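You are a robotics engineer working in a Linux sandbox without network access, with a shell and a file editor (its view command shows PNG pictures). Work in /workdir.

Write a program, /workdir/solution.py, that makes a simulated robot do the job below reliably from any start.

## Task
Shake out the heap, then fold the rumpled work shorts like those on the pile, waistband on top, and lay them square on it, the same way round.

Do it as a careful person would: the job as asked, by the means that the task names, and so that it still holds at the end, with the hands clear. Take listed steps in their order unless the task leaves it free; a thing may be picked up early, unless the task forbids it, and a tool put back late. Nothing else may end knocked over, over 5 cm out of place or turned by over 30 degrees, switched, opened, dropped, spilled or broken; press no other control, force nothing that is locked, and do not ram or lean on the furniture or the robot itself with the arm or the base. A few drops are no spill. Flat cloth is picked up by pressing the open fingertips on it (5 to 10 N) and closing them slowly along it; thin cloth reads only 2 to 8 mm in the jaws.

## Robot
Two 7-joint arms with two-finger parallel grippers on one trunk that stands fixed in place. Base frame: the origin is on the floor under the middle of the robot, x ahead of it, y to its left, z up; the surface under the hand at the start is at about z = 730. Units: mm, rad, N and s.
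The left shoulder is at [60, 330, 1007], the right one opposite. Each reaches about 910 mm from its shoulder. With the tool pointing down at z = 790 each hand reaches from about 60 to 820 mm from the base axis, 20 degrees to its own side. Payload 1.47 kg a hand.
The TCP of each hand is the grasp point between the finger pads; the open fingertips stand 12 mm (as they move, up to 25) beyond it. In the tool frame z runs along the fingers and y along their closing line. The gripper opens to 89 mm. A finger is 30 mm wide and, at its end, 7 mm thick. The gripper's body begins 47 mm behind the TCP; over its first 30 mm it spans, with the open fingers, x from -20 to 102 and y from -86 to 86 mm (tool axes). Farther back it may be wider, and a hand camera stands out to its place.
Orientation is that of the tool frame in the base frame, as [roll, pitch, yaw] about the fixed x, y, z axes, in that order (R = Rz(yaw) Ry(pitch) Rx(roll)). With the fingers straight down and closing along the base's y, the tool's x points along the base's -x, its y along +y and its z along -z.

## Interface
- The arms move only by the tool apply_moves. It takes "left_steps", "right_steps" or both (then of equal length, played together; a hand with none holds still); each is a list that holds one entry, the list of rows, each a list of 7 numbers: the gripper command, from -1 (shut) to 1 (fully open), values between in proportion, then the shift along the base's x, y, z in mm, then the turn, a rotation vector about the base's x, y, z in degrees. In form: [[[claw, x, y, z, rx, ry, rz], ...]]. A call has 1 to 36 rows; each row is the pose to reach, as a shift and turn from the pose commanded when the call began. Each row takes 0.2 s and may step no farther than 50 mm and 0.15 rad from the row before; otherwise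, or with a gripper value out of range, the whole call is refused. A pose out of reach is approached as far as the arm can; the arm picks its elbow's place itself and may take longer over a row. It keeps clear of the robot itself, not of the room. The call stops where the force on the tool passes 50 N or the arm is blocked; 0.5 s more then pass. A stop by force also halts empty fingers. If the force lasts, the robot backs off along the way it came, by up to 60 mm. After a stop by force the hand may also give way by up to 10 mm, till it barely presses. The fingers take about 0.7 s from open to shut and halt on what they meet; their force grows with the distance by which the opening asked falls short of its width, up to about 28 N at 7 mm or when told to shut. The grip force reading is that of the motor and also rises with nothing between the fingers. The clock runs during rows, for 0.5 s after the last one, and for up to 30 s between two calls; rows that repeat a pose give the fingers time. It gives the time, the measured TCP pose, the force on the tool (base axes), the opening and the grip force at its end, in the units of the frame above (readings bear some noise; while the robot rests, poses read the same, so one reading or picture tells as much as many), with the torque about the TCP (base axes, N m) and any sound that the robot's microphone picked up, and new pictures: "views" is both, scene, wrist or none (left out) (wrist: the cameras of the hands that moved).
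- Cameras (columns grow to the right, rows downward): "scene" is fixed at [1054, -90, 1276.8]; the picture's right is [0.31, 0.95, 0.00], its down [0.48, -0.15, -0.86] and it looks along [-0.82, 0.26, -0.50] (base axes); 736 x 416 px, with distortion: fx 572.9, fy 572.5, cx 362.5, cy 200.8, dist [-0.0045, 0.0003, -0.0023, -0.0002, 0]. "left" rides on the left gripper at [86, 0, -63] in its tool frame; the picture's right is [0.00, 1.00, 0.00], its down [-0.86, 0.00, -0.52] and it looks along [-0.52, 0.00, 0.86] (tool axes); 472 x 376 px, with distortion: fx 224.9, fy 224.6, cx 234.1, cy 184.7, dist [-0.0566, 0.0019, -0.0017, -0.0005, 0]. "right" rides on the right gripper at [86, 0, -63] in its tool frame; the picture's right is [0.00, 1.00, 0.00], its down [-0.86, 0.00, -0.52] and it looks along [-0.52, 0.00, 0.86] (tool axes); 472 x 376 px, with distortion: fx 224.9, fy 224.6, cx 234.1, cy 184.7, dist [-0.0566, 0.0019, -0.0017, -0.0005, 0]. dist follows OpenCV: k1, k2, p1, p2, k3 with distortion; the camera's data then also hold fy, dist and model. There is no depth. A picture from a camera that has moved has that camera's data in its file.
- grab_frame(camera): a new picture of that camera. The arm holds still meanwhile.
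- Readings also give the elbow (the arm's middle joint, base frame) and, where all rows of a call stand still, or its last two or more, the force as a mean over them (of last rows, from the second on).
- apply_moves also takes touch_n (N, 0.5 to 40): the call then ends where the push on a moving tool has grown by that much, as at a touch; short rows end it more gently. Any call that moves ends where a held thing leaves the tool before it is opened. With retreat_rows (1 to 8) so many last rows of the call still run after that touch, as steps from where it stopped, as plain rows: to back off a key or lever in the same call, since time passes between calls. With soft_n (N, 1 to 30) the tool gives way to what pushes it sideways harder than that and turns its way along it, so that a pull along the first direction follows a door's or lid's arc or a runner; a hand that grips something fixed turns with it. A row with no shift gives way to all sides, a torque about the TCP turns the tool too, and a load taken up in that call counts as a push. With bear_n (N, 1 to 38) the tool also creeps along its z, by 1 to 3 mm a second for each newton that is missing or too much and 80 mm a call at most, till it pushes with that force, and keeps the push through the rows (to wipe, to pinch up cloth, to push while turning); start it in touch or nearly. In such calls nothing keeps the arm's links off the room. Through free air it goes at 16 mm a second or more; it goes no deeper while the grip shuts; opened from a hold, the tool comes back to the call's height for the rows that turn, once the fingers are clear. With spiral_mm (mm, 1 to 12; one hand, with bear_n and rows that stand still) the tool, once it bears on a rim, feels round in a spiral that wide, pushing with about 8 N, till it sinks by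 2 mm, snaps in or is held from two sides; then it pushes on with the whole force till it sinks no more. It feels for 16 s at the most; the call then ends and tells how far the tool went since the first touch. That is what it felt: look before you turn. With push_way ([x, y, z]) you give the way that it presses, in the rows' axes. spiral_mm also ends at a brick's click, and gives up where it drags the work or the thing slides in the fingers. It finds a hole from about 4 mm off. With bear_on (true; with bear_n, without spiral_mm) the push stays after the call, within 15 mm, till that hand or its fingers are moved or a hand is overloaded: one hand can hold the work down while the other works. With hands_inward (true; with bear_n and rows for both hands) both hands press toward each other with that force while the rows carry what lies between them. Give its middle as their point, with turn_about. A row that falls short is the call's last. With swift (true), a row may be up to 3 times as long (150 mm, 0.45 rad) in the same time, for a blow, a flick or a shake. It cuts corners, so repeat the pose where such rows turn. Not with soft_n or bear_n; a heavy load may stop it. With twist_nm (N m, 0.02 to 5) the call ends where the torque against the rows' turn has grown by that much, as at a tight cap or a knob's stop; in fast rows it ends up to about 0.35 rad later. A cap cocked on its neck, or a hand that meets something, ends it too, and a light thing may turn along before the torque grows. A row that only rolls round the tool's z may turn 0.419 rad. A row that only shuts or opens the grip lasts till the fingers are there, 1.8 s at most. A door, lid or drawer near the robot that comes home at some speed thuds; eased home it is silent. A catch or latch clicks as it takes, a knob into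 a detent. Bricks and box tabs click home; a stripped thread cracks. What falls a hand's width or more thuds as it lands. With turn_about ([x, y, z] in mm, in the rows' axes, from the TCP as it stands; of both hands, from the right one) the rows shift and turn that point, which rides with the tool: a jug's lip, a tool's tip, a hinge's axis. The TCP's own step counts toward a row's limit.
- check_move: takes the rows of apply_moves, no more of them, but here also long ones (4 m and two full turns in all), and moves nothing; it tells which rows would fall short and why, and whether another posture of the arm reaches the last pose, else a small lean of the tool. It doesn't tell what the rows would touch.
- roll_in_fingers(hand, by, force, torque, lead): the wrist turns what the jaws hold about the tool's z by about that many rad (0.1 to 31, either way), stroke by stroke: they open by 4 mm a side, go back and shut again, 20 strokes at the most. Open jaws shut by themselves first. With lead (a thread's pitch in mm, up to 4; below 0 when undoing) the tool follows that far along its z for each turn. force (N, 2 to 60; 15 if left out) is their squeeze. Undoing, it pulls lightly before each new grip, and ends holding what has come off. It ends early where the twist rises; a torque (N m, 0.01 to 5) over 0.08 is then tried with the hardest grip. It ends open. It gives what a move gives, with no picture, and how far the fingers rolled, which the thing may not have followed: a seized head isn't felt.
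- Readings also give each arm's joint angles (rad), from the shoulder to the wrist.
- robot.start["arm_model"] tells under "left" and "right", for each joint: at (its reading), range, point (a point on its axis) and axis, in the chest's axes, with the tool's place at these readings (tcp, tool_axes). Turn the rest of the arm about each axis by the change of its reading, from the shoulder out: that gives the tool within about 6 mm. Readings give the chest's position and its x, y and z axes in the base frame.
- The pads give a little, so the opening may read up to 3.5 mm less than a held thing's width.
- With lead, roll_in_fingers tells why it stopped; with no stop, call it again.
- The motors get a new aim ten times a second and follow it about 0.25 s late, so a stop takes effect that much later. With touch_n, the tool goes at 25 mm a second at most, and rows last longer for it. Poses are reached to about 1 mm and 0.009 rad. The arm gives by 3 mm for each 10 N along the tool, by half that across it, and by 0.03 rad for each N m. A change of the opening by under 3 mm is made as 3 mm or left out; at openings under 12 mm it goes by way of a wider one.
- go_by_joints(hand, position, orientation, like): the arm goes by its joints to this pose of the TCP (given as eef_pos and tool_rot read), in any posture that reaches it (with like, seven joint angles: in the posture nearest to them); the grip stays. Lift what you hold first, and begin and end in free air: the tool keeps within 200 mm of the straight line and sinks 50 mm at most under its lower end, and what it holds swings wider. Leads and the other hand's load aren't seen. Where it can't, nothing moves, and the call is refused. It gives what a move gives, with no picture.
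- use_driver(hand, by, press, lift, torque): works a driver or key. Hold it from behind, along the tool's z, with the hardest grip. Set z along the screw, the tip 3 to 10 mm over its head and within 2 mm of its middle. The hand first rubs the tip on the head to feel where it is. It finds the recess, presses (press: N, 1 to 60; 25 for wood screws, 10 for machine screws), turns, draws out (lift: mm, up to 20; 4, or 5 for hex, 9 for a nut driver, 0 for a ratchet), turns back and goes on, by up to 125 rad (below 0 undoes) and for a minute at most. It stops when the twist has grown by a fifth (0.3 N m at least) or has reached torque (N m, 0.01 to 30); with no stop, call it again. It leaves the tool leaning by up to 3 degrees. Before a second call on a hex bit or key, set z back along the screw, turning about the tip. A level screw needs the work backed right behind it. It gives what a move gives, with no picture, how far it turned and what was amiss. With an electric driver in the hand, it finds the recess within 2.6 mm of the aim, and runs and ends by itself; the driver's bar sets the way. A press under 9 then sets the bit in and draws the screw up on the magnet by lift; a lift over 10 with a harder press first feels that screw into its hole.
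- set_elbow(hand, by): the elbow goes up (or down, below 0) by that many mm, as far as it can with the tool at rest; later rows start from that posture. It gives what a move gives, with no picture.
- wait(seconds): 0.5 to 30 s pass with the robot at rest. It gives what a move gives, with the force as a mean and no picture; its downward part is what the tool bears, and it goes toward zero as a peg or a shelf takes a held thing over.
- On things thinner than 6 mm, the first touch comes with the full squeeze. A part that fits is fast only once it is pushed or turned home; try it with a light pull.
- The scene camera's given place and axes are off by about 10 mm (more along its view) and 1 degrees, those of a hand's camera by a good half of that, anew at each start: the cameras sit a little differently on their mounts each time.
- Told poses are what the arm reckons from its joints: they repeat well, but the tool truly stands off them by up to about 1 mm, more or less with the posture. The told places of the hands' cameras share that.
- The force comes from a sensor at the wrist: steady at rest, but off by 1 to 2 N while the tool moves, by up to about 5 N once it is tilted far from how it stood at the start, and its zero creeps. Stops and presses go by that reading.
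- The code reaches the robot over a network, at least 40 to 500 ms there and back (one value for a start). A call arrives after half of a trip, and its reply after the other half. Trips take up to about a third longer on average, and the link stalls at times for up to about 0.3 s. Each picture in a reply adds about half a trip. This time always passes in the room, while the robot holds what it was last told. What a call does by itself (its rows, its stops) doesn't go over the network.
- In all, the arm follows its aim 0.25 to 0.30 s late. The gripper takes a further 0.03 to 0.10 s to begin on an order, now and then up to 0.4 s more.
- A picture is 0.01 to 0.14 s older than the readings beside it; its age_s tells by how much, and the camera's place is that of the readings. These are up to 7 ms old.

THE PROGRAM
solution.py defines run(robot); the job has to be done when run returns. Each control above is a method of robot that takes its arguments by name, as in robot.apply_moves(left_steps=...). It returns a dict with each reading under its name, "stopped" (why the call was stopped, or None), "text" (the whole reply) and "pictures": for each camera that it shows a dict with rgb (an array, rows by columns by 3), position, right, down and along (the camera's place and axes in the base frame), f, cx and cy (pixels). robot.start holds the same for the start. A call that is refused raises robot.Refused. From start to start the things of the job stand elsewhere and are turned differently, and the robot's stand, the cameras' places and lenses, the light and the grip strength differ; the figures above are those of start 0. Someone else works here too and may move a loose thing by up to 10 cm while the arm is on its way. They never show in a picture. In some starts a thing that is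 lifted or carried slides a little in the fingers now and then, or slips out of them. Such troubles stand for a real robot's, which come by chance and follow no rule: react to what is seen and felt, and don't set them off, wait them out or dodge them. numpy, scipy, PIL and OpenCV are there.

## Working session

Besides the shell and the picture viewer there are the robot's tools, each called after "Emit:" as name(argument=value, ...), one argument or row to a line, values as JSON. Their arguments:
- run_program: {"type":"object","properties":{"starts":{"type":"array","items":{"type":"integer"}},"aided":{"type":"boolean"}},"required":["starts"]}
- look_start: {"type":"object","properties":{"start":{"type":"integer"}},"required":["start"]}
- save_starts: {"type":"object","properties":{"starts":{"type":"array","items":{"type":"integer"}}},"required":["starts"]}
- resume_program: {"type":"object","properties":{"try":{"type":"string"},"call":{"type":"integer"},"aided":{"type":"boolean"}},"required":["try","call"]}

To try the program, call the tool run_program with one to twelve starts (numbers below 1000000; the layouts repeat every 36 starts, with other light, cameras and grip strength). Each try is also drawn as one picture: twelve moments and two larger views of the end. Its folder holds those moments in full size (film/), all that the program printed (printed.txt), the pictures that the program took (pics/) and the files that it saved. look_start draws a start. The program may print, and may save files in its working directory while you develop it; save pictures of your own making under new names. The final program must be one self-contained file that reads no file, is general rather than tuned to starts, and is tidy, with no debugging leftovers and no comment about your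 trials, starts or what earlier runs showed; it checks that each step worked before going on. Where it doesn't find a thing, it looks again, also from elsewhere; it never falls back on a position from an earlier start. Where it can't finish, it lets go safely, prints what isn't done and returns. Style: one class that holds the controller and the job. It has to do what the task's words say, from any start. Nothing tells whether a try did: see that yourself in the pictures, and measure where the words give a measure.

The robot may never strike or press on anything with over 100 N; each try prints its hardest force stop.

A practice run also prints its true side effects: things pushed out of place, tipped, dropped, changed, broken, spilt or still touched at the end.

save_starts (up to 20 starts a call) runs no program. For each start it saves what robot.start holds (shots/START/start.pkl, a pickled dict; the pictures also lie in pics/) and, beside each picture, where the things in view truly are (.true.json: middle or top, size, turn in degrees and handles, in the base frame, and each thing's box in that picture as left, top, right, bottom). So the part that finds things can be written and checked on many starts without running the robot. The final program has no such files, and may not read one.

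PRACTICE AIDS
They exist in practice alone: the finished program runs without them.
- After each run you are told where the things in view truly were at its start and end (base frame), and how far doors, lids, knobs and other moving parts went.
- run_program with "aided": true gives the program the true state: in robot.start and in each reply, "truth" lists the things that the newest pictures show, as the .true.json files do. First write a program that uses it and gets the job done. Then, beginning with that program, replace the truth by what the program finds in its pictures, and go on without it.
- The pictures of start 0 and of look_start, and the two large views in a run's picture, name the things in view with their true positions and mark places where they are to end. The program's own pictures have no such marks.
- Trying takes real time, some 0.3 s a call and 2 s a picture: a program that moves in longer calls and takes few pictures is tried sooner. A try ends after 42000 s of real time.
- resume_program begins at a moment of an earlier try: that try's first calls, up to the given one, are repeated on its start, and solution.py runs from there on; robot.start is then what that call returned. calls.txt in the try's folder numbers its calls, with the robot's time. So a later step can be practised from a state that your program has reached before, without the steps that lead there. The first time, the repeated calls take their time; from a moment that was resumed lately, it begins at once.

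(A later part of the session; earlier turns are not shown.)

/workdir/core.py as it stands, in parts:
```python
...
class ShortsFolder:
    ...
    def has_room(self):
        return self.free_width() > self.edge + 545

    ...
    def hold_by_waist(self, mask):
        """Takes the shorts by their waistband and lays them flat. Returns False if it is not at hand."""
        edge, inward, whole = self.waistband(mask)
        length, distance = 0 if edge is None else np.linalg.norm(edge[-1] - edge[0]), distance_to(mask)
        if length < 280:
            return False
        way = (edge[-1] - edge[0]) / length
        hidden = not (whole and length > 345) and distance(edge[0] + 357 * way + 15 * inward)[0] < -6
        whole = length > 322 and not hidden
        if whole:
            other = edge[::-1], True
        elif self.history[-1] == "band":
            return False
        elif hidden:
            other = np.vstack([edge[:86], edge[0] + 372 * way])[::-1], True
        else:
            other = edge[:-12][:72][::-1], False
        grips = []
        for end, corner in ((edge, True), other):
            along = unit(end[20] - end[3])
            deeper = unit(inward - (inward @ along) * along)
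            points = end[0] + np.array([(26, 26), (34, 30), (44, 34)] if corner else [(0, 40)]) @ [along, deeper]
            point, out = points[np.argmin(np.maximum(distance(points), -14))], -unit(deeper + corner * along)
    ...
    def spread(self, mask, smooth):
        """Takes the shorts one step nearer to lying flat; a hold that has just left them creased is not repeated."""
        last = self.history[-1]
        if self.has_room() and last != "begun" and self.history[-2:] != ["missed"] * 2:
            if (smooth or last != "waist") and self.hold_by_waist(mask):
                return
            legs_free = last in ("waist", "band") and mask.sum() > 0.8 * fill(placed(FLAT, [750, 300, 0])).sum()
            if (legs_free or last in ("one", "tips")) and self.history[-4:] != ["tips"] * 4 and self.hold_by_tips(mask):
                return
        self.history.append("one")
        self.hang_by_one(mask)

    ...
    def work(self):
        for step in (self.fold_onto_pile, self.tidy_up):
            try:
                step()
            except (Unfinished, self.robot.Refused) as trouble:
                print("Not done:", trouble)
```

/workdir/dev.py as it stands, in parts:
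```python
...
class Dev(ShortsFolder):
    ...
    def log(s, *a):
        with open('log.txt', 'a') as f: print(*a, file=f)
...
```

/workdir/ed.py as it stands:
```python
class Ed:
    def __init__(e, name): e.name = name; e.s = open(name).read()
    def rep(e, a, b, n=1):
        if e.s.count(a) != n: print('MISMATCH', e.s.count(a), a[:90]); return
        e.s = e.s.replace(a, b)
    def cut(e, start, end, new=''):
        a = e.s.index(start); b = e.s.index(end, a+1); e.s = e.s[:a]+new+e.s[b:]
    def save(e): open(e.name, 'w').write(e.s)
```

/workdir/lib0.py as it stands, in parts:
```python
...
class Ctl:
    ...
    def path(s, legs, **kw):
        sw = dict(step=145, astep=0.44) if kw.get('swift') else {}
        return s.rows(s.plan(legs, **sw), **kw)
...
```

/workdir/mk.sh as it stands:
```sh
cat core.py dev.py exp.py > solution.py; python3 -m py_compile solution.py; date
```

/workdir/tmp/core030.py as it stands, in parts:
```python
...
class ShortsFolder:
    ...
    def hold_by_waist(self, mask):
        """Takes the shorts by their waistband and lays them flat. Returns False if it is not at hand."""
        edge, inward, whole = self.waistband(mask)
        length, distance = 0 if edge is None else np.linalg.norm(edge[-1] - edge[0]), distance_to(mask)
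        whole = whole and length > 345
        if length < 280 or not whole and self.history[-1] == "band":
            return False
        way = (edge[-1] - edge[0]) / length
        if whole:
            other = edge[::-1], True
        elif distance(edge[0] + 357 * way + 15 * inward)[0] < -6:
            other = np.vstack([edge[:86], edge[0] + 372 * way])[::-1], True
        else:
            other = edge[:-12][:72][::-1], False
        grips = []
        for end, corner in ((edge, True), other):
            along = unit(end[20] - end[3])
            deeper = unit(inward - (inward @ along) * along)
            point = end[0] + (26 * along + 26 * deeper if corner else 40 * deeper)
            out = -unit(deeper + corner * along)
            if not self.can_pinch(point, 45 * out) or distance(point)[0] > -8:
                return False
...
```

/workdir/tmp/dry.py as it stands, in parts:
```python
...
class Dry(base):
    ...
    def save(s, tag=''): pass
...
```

View /workdir/tmp/a.png

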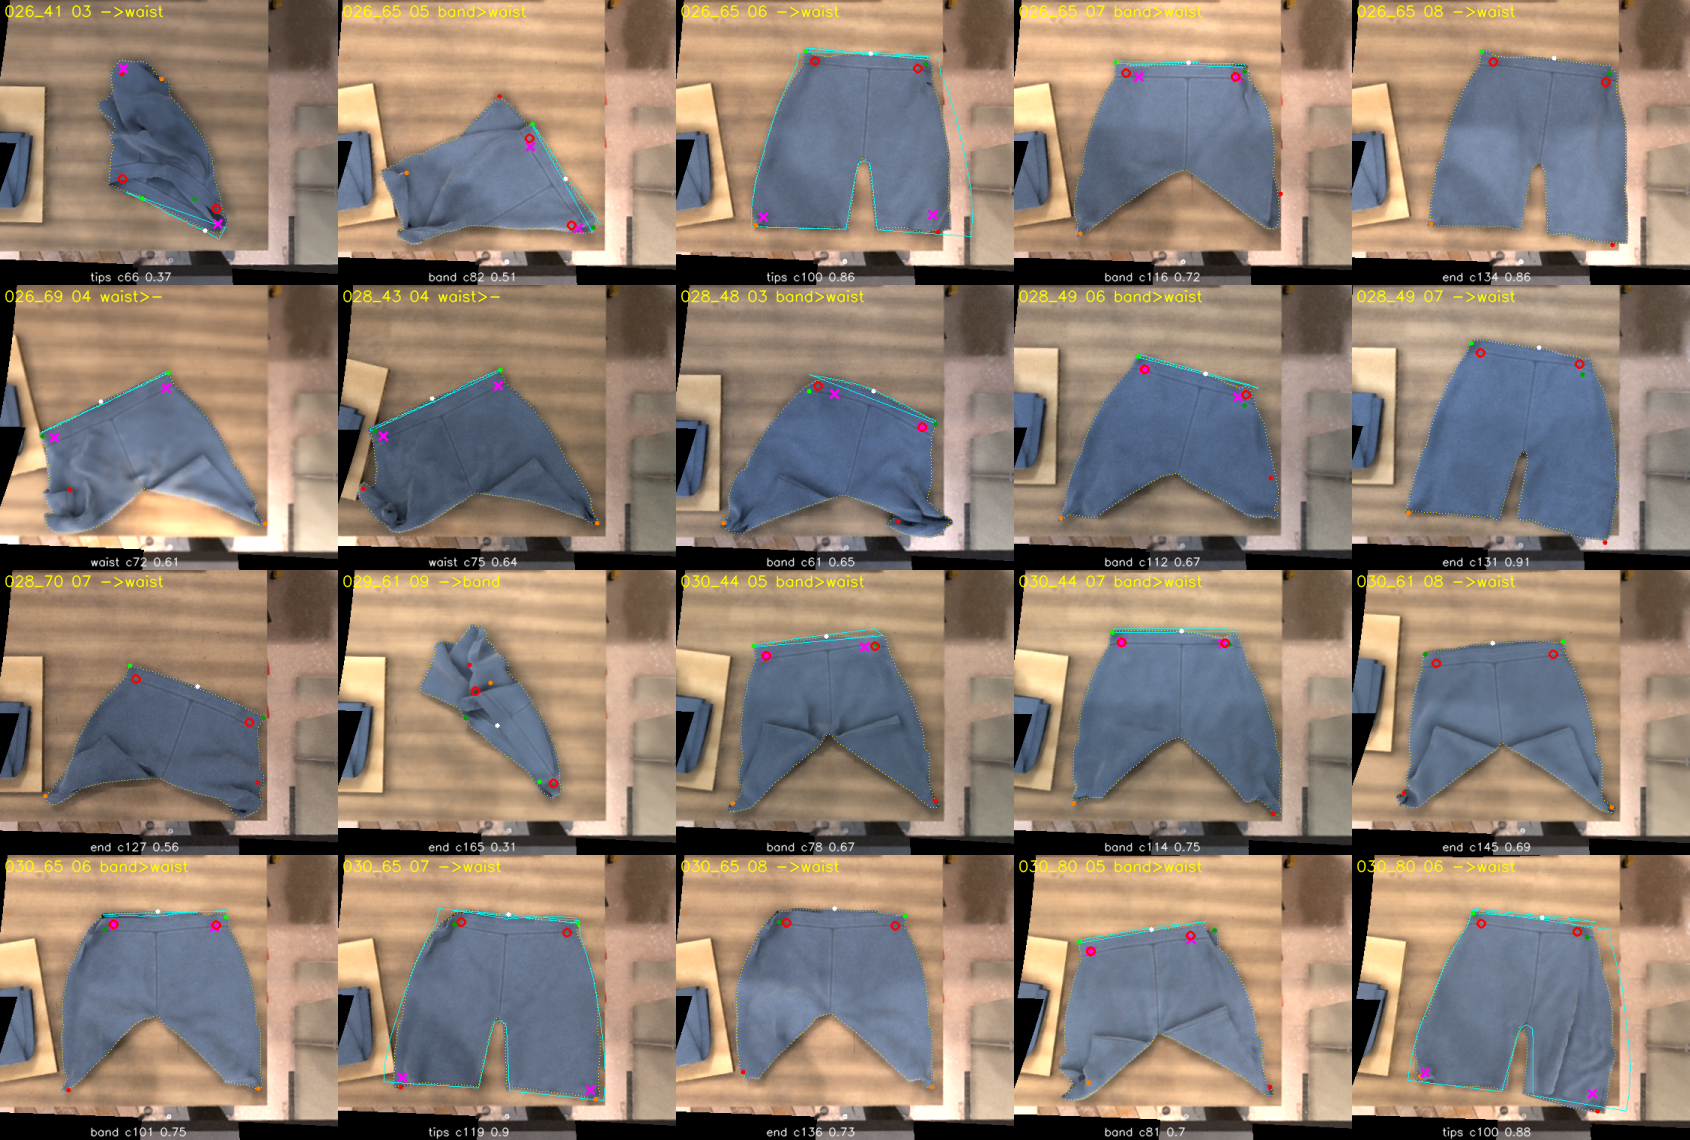

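```bash
cd /workdir; cat > tmp/e31b.py <<'EOF'
import sys; sys.path.insert(0,'/workdir')
from ed import Ed
e=Ed('core.py')
e.rep('''        if length < 280:
            return False
        way = (edge[-1] - edge[0]) / length
        hidden = not (whole and length > 345) and distance(edge[0] + 357 * way + 15 * inward)[0] < -6
        whole = length > 322 and not hidden
        if whole:
            other = edge[::-1], True
        elif self.history[-1] == "band":
            return False
        elif hidden:
''','''        whole = whole and length > 345
        if length < 280 or not whole and self.history[-1] == "band":
            return False
        way = (edge[-1] - edge[0]) / length
        hidden = not whole and distance(edge[0] + 357 * way + 15 * inward)[0] < -6
        whole = length > 322 and not hidden     # a corner may be turned under
        if whole:
            other = edge[::-1], True
        elif hidden:
''')
e.rep('''        if self.has_room() and last != "begun" and self.history[-2:] != ["missed"] * 2:
''','''        stuck = self.history[-2:] == ["missed"] * 2 or last == "waist" and not smooth and "one" not in self.history[-7:]
        if self.has_room() and last != "begun" and not stuck:
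''')
e.save()
EOF
python3 tmp/e31b.py
cat > exp.py <<'EOF'

def run(robot):
    s = Dev(robot)
    s.limit, s.redo_limit = 690, 540
    s.work()
    if s.robot.truth: s.log('== end', s.robot.truth, s.robot.pile)
    print(' '.join(s.history), '| real', round(time.time()-s.robot.t0))
EOF
sh mk.sh; python3 tmp/dry.py 030_start80 030_start44 2>&1 | tail; cp core.py tmp/core031.py; sed -n '/def spread/,/# ---- Folding/p' core.py
```

```text
Not done: the shorts could not be folded neatly
['begun', 'one', 'one', 'one', 'tips', 'tips', 'waist', 'tips', 'waist', 'halved', 'take', 'one'] 207 439
Not done: the shorts could not be folded neatly
['begun', 'one', 'one', 'one', 'tips', 'tips', 'waist', 'tips', 'waist', 'halved', 'take', 'one'] 207 439
Not done: the shorts could not be folded neatly
['begun', 'one', 'one', 'one', 'tips', 'missed', 'one', 'waist', 'missed', 'waist', 'tips', 'waist', 'one', 'tips', 'missed'] 179 364
Not done: the shorts could not be folded neatly
['begun', 'one', 'one', 'one', 'tips', 'tips', 'waist', 'tips', 'waist', 'tips', 'band', 'tips', 'missed'] 182 369
    def spread(self, mask, smooth):
        """Takes the shorts one step nearer to lying flat; a hold that has just left them creased is not repeated."""
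        last = self.history[-1]
        stuck = self.history[-2:] == ["missed"] * 2 or last == "waist" and not smooth and "one" not in self.history[-7:]
        if self.has_room() and last != "begun" and not stuck:
            if (smooth or last != "waist") and self.hold_by_waist(mask):
                return
            legs_free = last in ("waist", "band") and mask.sum() > 0.8 * fill(placed(FLAT, [750, 300, 0])).sum()
            if (legs_free or last in ("one", "tips")) and self.history[-4:] != ["tips"] * 4 and self.hold_by_tips(mask):
                return
        self.history.append("one")
        self.hang_by_one(mask)

    # ---- Folding ----
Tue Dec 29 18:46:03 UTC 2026
```

```bash
cd /workdir; python3 tmp/dry.py 028_start48 029_start61 2>&1 | head -3
```

```text
['begun', 'one', 'tips', 'tips', 'waist', 'tips', 'waist', 'halved', 'take'] 158 337
Not done: the shorts could not be folded neatly
['begun', 'one', 'tips', 'tips', 'waist', 'tips', 'waist', 'halved', 'take', 'one', 'tips', 'tips'] 207 439
```

Emit:
run_program(
  starts=[100,101,102,103,104,105,106,107,108,109,110,111],
  aided=true,
)

```text
start 100: the program ran to its end; ended at 491 s after 191 calls; force stops 0; side effects: none; picture: runs/031_start100/film.png
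truly, at the start (base frame, mm): blue work shorts middle [533.0, 217.0, 763.0], its own corners (two of the hem, then the upper outer ends) [[511.0, 264.0, 731.0], [502.0, 151.0, 731.0], [501.0, 158.0, 761.0], [476.0, 222.0, 732.0]], the middle of its top edge [554.0, 130.0, 782.0], 20% lying open
truly, at the end (base frame, mm): blue work shorts middle [553.0, 670.0, 783.0], its own corners (two of the hem, then the upper outer ends) [[671.0, 530.0, 788.0], [649.0, 545.0, 775.0], [703.0, 697.0, 792.0], [705.0, 675.0, 782.0]], the middle of its top edge [650.0, 840.0, 775.0], 32% lying open; folded blue work shorts middle [574.0, 654.0, 766.0], turned -70.0 degrees; folded blue work shorts middle [561.0, 664.0, 750.0], turned -73.0 degrees; clothes board middle [576.0, 660.0, 736.0], turned -71.0 degrees
begun one tips band waist halved take | real 7586

start 101: the program ran to its end; ended at 606 s after 232 calls; force stops 0; side effects: none; picture: runs/031_start101/film.png
truly, at the start (base frame, mm): blue work shorts middle [545.0, 196.0, 763.0], its own corners (two of the hem, then the upper outer ends) [[596.0, 187.0, 731.0], [591.0, 305.0, 731.0], [482.0, 318.0, 733.0], [456.0, 169.0, 733.0]], the middle of its top edge [528.0, 274.0, 731.0], 18% lying open; folded blue work shorts middle [466.0, 683.0, 766.0], turned -79.0 degrees; clothes board middle [469.0, 689.0, 736.0], turned -80.0 degrees; folded blue work shorts middle [460.0, 687.0, 750.0], turned -82.0 degrees
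truly, at the end (base frame, mm): blue work shorts middle [462.0, 682.0, 786.0], its own corners (two of the hem, then the upper outer ends) [[523.0, 544.0, 778.0], [548.0, 509.0, 767.0], [592.0, 635.0, 781.0], [592.0, 691.0, 801.0]], the middle of its top edge [562.0, 819.0, 775.0], 31% lying open; folded blue work shorts middle [469.0, 674.0, 766.0], turned -79.0 degrees; folded blue work shorts middle [464.0, 678.0, 750.0], turned -82.0 degrees; clothes board middle [472.0, 680.0, 736.0], turned -81.0 degrees
begun one one tips tips missed one one tips tips waist halved take | real 10678

start 102: the program ran to its end; ended at 685 s after 261 calls; force stops 0; side effects: none; picture: runs/031_start102/film.png
truly, at the start (base frame, mm): blue work shorts middle [545.0, 196.0, 763.0], its own corners (two of the hem, then the upper outer ends) [[596.0, 187.0, 731.0], [591.0, 305.0, 731.0], [482.0, 318.0, 733.0], [456.0, 169.0, 733.0]], the middle of its top edge [528.0, 274.0, 731.0], 18% lying open; folded blue work shorts middle [555.0, 639.0, 766.0], turned -104.0 degrees; folded blue work shorts middle [555.0, 650.0, 750.0], turned -107.0 degrees; clothes board middle [560.0, 643.0, 736.0], turned -106.0 degrees
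truly, at the end (base frame, mm): blue work shorts middle [548.0, 648.0, 786.0], its own corners (two of the hem, then the upper outer ends) [[553.0, 518.0, 778.0], [571.0, 462.0, 775.0], [664.0, 556.0, 778.0], [671.0, 610.0, 814.0]], the middle of its top edge [705.0, 733.0, 776.0], 32% lying open; folded blue work shorts middle [550.0, 638.0, 766.0], turned -103.0 degrees; folded blue work shorts middle [549.0, 649.0, 750.0], turned -106.0 degrees; clothes board middle [555.0, 643.0, 736.0], turned -105.0 degrees
Not done: not neat
begun one one tips tips waist one tips tips waist halved take | real 11299

start 103: the program ran to its end; ended at 426 s after 174 calls; force stops 0; side effects: none; picture: runs/031_start103/film.png
truly, at the start (base frame, mm): blue work shorts middle [545.0, 196.0, 763.0], its own corners (two of the hem, then the upper outer ends) [[596.0, 187.0, 731.0], [591.0, 305.0, 731.0], [482.0, 318.0, 733.0], [456.0, 169.0, 733.0]], the middle of its top edge [528.0, 273.0, 731.0], 18% lying open; folded blue work shorts middle [563.0, 525.0, 766.0], turned -86.0 degrees; folded blue work shorts middle [556.0, 526.0, 750.0], turned -88.0 degrees; clothes board middle [567.0, 531.0, 736.0], turned -87.0 degrees
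truly, at the end (base frame, mm): blue work shorts middle [533.0, 558.0, 785.0], its own corners (two of the hem, then the upper outer ends) [[627.0, 403.0, 787.0], [605.0, 433.0, 780.0], [681.0, 544.0, 793.0], [677.0, 516.0, 785.0]], the middle of its top edge [658.0, 694.0, 775.0], 30% lying open; folded blue work shorts middle [547.0, 539.0, 766.0], turned -83.0 degrees; folded blue work shorts middle [540.0, 541.0, 750.0], turned -86.0 degrees; clothes board middle [550.0, 544.0, 736.0], turned -85.0 degrees
begun one tips waist halved take | real 6427

start 104: the program ran to its end; ended at 638 s after 246 calls; force stops 0; side effects: none; picture: runs/031_start104/film.png
truly, at the start (base frame, mm): blue work shorts middle [533.0, 217.0, 763.0], its own corners (two of the hem, then the upper outer ends) [[511.0, 264.0, 731.0], [502.0, 151.0, 731.0], [501.0, 158.0, 761.0], [476.0, 222.0, 732.0]], the middle of its top edge [554.0, 130.0, 782.0], 20% lying open; folded blue work shorts middle [564.0, 641.0, 766.0], turned -83.0 degrees
truly, at the end (base frame, mm): blue work shorts middle [547.0, 650.0, 784.0], its own corners (two of the hem, then the upper outer ends) [[575.0, 486.0, 766.0], [611.0, 475.0, 785.0], [693.0, 615.0, 777.0], [697.0, 642.0, 785.0]], the middle of its top edge [670.0, 800.0, 775.0], 30% lying open; folded blue work shorts middle [560.0, 642.0, 766.0], turned -83.0 degrees; folded blue work shorts middle [554.0, 644.0, 750.0], turned -85.0 degrees; clothes board middle [564.0, 648.0, 736.0], turned -84.0 degrees
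Not done: not neat
begun one tips band waist one tips tips waist halved take | real 10130

start 105: the program ran to its end; ended at 487 s after 169 calls; force stops 0; side effects: none; picture: runs/031_start105/film.png
truly, at the start (base frame, mm): blue work shorts middle [545.0, 196.0, 763.0], its own corners (two of the hem, then the upper outer ends) [[596.0, 187.0, 731.0], [591.0, 305.0, 731.0], [482.0, 318.0, 733.0], [456.0, 169.0, 733.0]], the middle of its top edge [528.0, 273.0, 731.0], 18% lying open
truly, at the end (base frame, mm): blue work shorts middle [528.0, 700.0, 784.0], its own corners (two of the hem, then the upper outer ends) [[648.0, 567.0, 801.0], [627.0, 566.0, 781.0], [674.0, 718.0, 798.0], [675.0, 689.0, 783.0]], the middle of its top edge [630.0, 860.0, 779.0], 30% lying open; folded blue work shorts middle [544.0, 694.0, 766.0], turned -71.0 degrees; folded blue work shorts middle [533.0, 703.0, 750.0], turned -74.0 degrees; clothes board middle [546.0, 700.0, 736.0], turned -72.0 degrees
begun one tips waist halved take | real 7134

start 106: the program ran to its end; ended at 384 s after 147 calls; force stops 0; side effects: none; picture: runs/031_start106/film.png
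truly, at the start (base frame, mm): blue work shorts middle [533.0, 217.0, 763.0], its own corners (two of the hem, then the upper outer ends) [[511.0, 264.0, 731.0], [502.0, 151.0, 731.0], [501.0, 158.0, 761.0], [476.0, 222.0, 732.0]], the middle of its top edge [554.0, 130.0, 782.0], 20% lying open; folded blue work shorts middle [486.0, 612.0, 766.0], turned -88.0 degrees; folded blue work shorts middle [478.0, 611.0, 750.0], turned -91.0 degrees; clothes board middle [489.0, 618.0, 736.0], turned -89.0 degrees
truly, at the end (base frame, mm): blue work shorts middle [464.0, 626.0, 784.0], its own corners (two of the hem, then the upper outer ends) [[535.0, 448.0, 786.0], [527.0, 481.0, 779.0], [607.0, 602.0, 789.0], [599.0, 579.0, 783.0]], the middle of its top edge [604.0, 751.0, 775.0], 31% lying open; folded blue work shorts middle [477.0, 609.0, 766.0], turned -88.0 degrees; folded blue work shorts middle [469.0, 607.0, 750.0], turned -91.0 degrees; clothes board middle [481.0, 614.0, 736.0], turned -89.0 degrees
begun one tips waist halved take | real 6427

start 107: the program ran to its end; ended at 734 s after 276 calls; force stops 0; side effects: none; picture: runs/031_start107/film.png
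truly, at the start (base frame, mm): blue work shorts middle [544.0, 224.0, 763.0], its own corners (two of the hem, then the upper outer ends) [[494.0, 234.0, 731.0], [499.0, 115.0, 731.0], [607.0, 102.0, 733.0], [634.0, 252.0, 733.0]], the middle of its top edge [562.0, 147.0, 731.0], 18% lying open; folded blue work shorts middle [475.0, 555.0, 766.0], turned -78.0 degrees; folded blue work shorts middle [470.0, 560.0, 750.0], turned -81.0 degrees; clothes board middle [478.0, 561.0, 736.0], turned -80.0 degrees
truly, at the end (base frame, mm): blue work shorts middle [495.0, 220.0, 741.0], its own corners (two of the hem, then the upper outer ends) [[291.0, -42.0, 745.0], [282.0, 364.0, 750.0], [689.0, 420.0, 752.0], [693.0, 83.0, 732.0]], the middle of its top edge [709.0, 243.0, 732.0], 58% lying open; folded blue work shorts middle [447.0, 553.0, 766.0], turned -81.0 degrees; folded blue work shorts middle [467.0, 563.0, 750.0], turned -81.0 degrees; clothes board middle [476.0, 564.0, 736.0], turned -80.0 degrees
Not done: time
begun one one tips tips waist halved take one waist one tips tips | real 11831

start 108: the program ran to its end; ended at 769 s after 289 calls; force stops 0; side effects: none; picture: runs/031_start108/film.png
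truly, at the start (base frame, mm): blue work shorts middle [545.0, 196.0, 763.0], its own corners (two of the hem, then the upper outer ends) [[596.0, 187.0, 731.0], [591.0, 305.0, 731.0], [482.0, 318.0, 733.0], [456.0, 169.0, 733.0]], the middle of its top edge [528.0, 273.0, 731.0], 18% lying open
truly, at the end (base frame, mm): blue work shorts middle [427.0, 303.0, 741.0], its own corners (two of the hem, then the upper outer ends) [[664.0, 493.0, 756.0], [292.0, -57.0, 743.0], [567.0, 330.0, 738.0], [270.0, 527.0, 758.0]], the middle of its top edge [413.0, 441.0, 737.0], 53% lying open; folded blue work shorts middle [541.0, 660.0, 766.0], turned -79.0 degrees; folded blue work shorts middle [535.0, 664.0, 750.0], turned -82.0 degrees; clothes board middle [544.0, 666.0, 736.0], turned -80.0 degrees
Not done: time
begun one one tips one tips tips tips tips one tips tips waist one tips tips | real 12755

start 109: the program ran to its end; ended at 774 s after 306 calls; force stops 0; side effects: none; picture: runs/031_start109/film.png
truly, at the start (base frame, mm): blue work shorts middle [545.0, 224.0, 763.0], its own corners (two of the hem, then the upper outer ends) [[494.0, 233.0, 731.0], [499.0, 115.0, 731.0], [608.0, 102.0, 733.0], [634.0, 251.0, 733.0]], the middle of its top edge [562.0, 147.0, 731.0], 18% lying open
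truly, at the end (base frame, mm): blue work shorts middle [483.0, 686.0, 787.0], its own corners (two of the hem, then the upper outer ends) [[564.0, 567.0, 780.0], [577.0, 541.0, 779.0], [632.0, 673.0, 782.0], [619.0, 710.0, 799.0]], the middle of its top edge [565.0, 838.0, 775.0], 30% lying open; folded blue work shorts middle [488.0, 678.0, 766.0], turned -69.0 degrees; folded blue work shorts middle [475.0, 688.0, 750.0], turned -72.0 degrees; clothes board middle [490.0, 684.0, 736.0], turned -71.0 degrees
begun one tips waist halved take one tips tips waist halved take | real 11855

start 110: the program ran to its end; ended at 756 s after 274 calls; force stops 0; side effects: none; picture: runs/031_start110/film.png
truly, at the start (base frame, mm): blue work shorts middle [533.0, 217.0, 763.0], its own corners (two of the hem, then the upper outer ends) [[511.0, 264.0, 731.0], [502.0, 151.0, 731.0], [501.0, 158.0, 761.0], [476.0, 222.0, 732.0]], the middle of its top edge [554.0, 130.0, 782.0], 20% lying open; folded blue work shorts middle [482.0, 616.0, 766.0], turned -81.0 degrees; folded blue work shorts middle [476.0, 619.0, 750.0], turned -84.0 degrees; clothes board middle [485.0, 621.0, 736.0], turned -83.0 degrees
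truly, at the end (base frame, mm): blue work shorts middle [578.0, 223.0, 747.0], its own corners (two of the hem, then the upper outer ends) [[295.0, 41.0, 745.0], [565.0, 175.0, 732.0], [677.0, 172.0, 731.0], [607.0, 358.0, 736.0]], the middle of its top edge [753.0, 289.0, 746.0], 33% lying open; folded blue work shorts middle [481.0, 620.0, 766.0], turned -82.0 degrees; folded blue work shorts middle [475.0, 623.0, 750.0], turned -84.0 degrees; clothes board middle [484.0, 626.0, 736.0], turned -83.0 degrees
Not done: time
begun one tips waist one tips one tips tips waist tips waist tips waist one | real 12477

start 111: the program ran to its end; ended at 749 s after 269 calls; force stops 0; side effects: none; picture: runs/031_start111/film.png
truly, at the start (base frame, mm): blue work shorts middle [534.0, 217.0, 763.0], its own corners (two of the hem, then the upper outer ends) [[511.0, 264.0, 731.0], [502.0, 151.0, 731.0], [501.0, 157.0, 761.0], [477.0, 222.0, 732.0]], the middle of its top edge [554.0, 129.0, 782.0], 20% lying open; folded blue work shorts middle [515.0, 604.0, 766.0], turned -109.0 degrees; folded blue work shorts middle [519.0, 617.0, 750.0], turned -112.0 degrees; clothes board middle [521.0, 607.0, 736.0], turned -110.0 degrees
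truly, at the end (base frame, mm): blue work shorts middle [335.0, 217.0, 744.0], its own corners (two of the hem, then the upper outer ends) [[362.0, 413.0, 747.0], [348.0, 440.0, 736.0], [242.0, 31.0, 795.0], [261.0, -2.0, 758.0]], the middle of its top edge [342.0, 0.0, 731.0], 32% lying open; folded blue work shorts middle [520.0, 610.0, 766.0], turned -106.0 degrees; folded blue work shorts middle [521.0, 622.0, 750.0], turned -109.0 degrees; clothes board middle [525.0, 614.0, 736.0], turned -108.0 degrees
Not done: time
begun one tips waist one tips tips waist halved take one tips | real 11526
```

```bash
cd /workdir && wc -l core.py && grep -h "== final\|== took\|== sides\|== neat" runs/031_start*/log.txt | cut -c1-260 | head -80
```

```text
1198 core.py
== sides (np.float64(-262.0), np.float64(-4.0)) overhangs [17.  9.]
== took 215.72987656378606 4.0 3.2
== final beyond [4. 4. 4. 7.] creases 0.011 top 30.0 corners [[-125, -125, 23], [51, -150, 14], [133, 159, 5], [-135, 146, 15]] own [[51, -150, 14], [36, -128, 1], [136, -3, 18], [131, -24, 8]] neck [133, 150, 1]
== neat True
== sides (np.float64(-259.0), np.float64(2.0)) overhangs [26. 29.]
== took 217.1931948473685 2.4 4.0
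== final beyond [ 1. 21.  7. -3.] creases 0.016 top 43.0 corners [[-129, -113, 7], [51, -177, -7], [118, 142, 10], [-121, 140, 18]] own [[32, -139, 4], [51, -177, -7], [114, -60, 7], [125, -4, 27]] neck [116, 126, 1]
== neat True
== sides (np.float64(-264.0), np.float64(-1.0)) overhangs [15.  4.]
== took 204.34638177752345 2.3 3.0
== final beyond [-2. 26. 12. -1.] creases 0.018 top 49.0 corners [[-127, -135, 9], [61, -177, 9], [128, 145, 14], [-117, 143, 19]] own [[33, -116, 4], [64, -166, 1], [131, -52, 4], [125, 3, 40]] neck [127, 130, 2]
== neat False
== sides (np.float64(-251.0), np.float64(-3.0)) overhangs [31. 33.]
== took 213.9298131734785 4.0 4.0
== final beyond [ 7. -1.  1. -1.] creases 0.014 top 33.0 corners [[-126, -123, 10], [66, -145, 13], [125, 150, 6], [-135, 138, 25]] own [[66, -145, 13], [47, -113, 6], [133, -10, 19], [127, -38, 11]] neck [125, 140, 1]
== neat True
== sides (np.float64(-257.0), np.float64(-4.0)) overhangs [32. 30.]
== took 214.4680575844835 11.2 4.8
== final beyond [ 6. 33.  4. -5.] creases 0.01 top 38.0 corners [[-142, -129, 9], [34, -186, 13], [126, 151, 8], [-118, 146, 18]] own [[-3, -157, -8], [30, -174, 12], [128, -43, 3], [135, -17, 11]] neck [126, 143, 1]
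== neat False
== sides (np.float64(-250.0), np.float64(-2.0)) overhangs [34. 31.]
== took 214.5461052069888 10.0 4.0
== final beyond [ 2. 10. -1. -7.] creases 0.02 top 36.0 corners [[-128, -129, 19], [60, -159, 13], [137, 135, 13], [-120, 144, 24]] own [[62, -155, 27], [41, -149, 7], [133, -19, 24], [125, -47, 9]] neck [136, 129, 5]
== neat True
== sides (np.float64(-259.0), np.float64(-4.0)) overhangs [24. 21.]
== took 214.62084251504658 7.5 3.6
== final beyond [-0. 17. -4.  2.] creases 0.012 top 32.0 corners [[-129, -130, 20], [56, -163, 24], [129, 150, 11], [-128, 154, 16]] own [[54, -163, 12], [47, -130, 5], [129, -10, 16], [121, -33, 9]] neck [128, 139, 1]
== neat True
== sides (np.float64(-254.0), np.float64(-1.0)) overhangs [31. 32.]
== took 214.02741969959936 4.3 3.9
== final beyond [19. 25. -2.  0.] creases 0.011 top 34.0 corners [[-136, -112, 16], [50, -178, -2], [137, 136, 0], [-106, 153, 15]] own [[50, -178, -2], [29, -163, -26], [127, -20, 11], [116, -43, -4]] neck [132, 137, -9]
== neat False
== sides (np.float64(-249.0), np.float64(-3.0)) overhangs [36. 40.]
== took 213.67310502804463 2.3 4.3
== final beyond [ 6. 27. 15. -8.] creases 0.036 top 36.0 corners [[-135, -132, -3], [39, -173, 16], [153, 120, 7], [-124, 131, 16]] own [[39, -173, 16], [19, -160, 3], [138, -38, 21], [138, -52, 6]] neck [153, 120, 7]
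== neat False
== sides (np.float64(-257.0), np.float64(0.0)) overhangs [22. 23.]
== took 214.13810661033918 2.3 3.2
== final beyond [-2. 16. 15. -8.] creases 0.029 top 39.0 corners [[-125, -116, -1], [47, -167, 10], [127, 142, 10], [-127, 137, 7]] own [[33, -131, 6], [38, -158, 5], [134, -53, 8], [134, -13, 26]] neck [126, 125, 1]
== neat True
== sides (np.float64(-259.0), np.float64(-6.0)) overhangs [  7. -12.]
== took None 44.5 44.5
```

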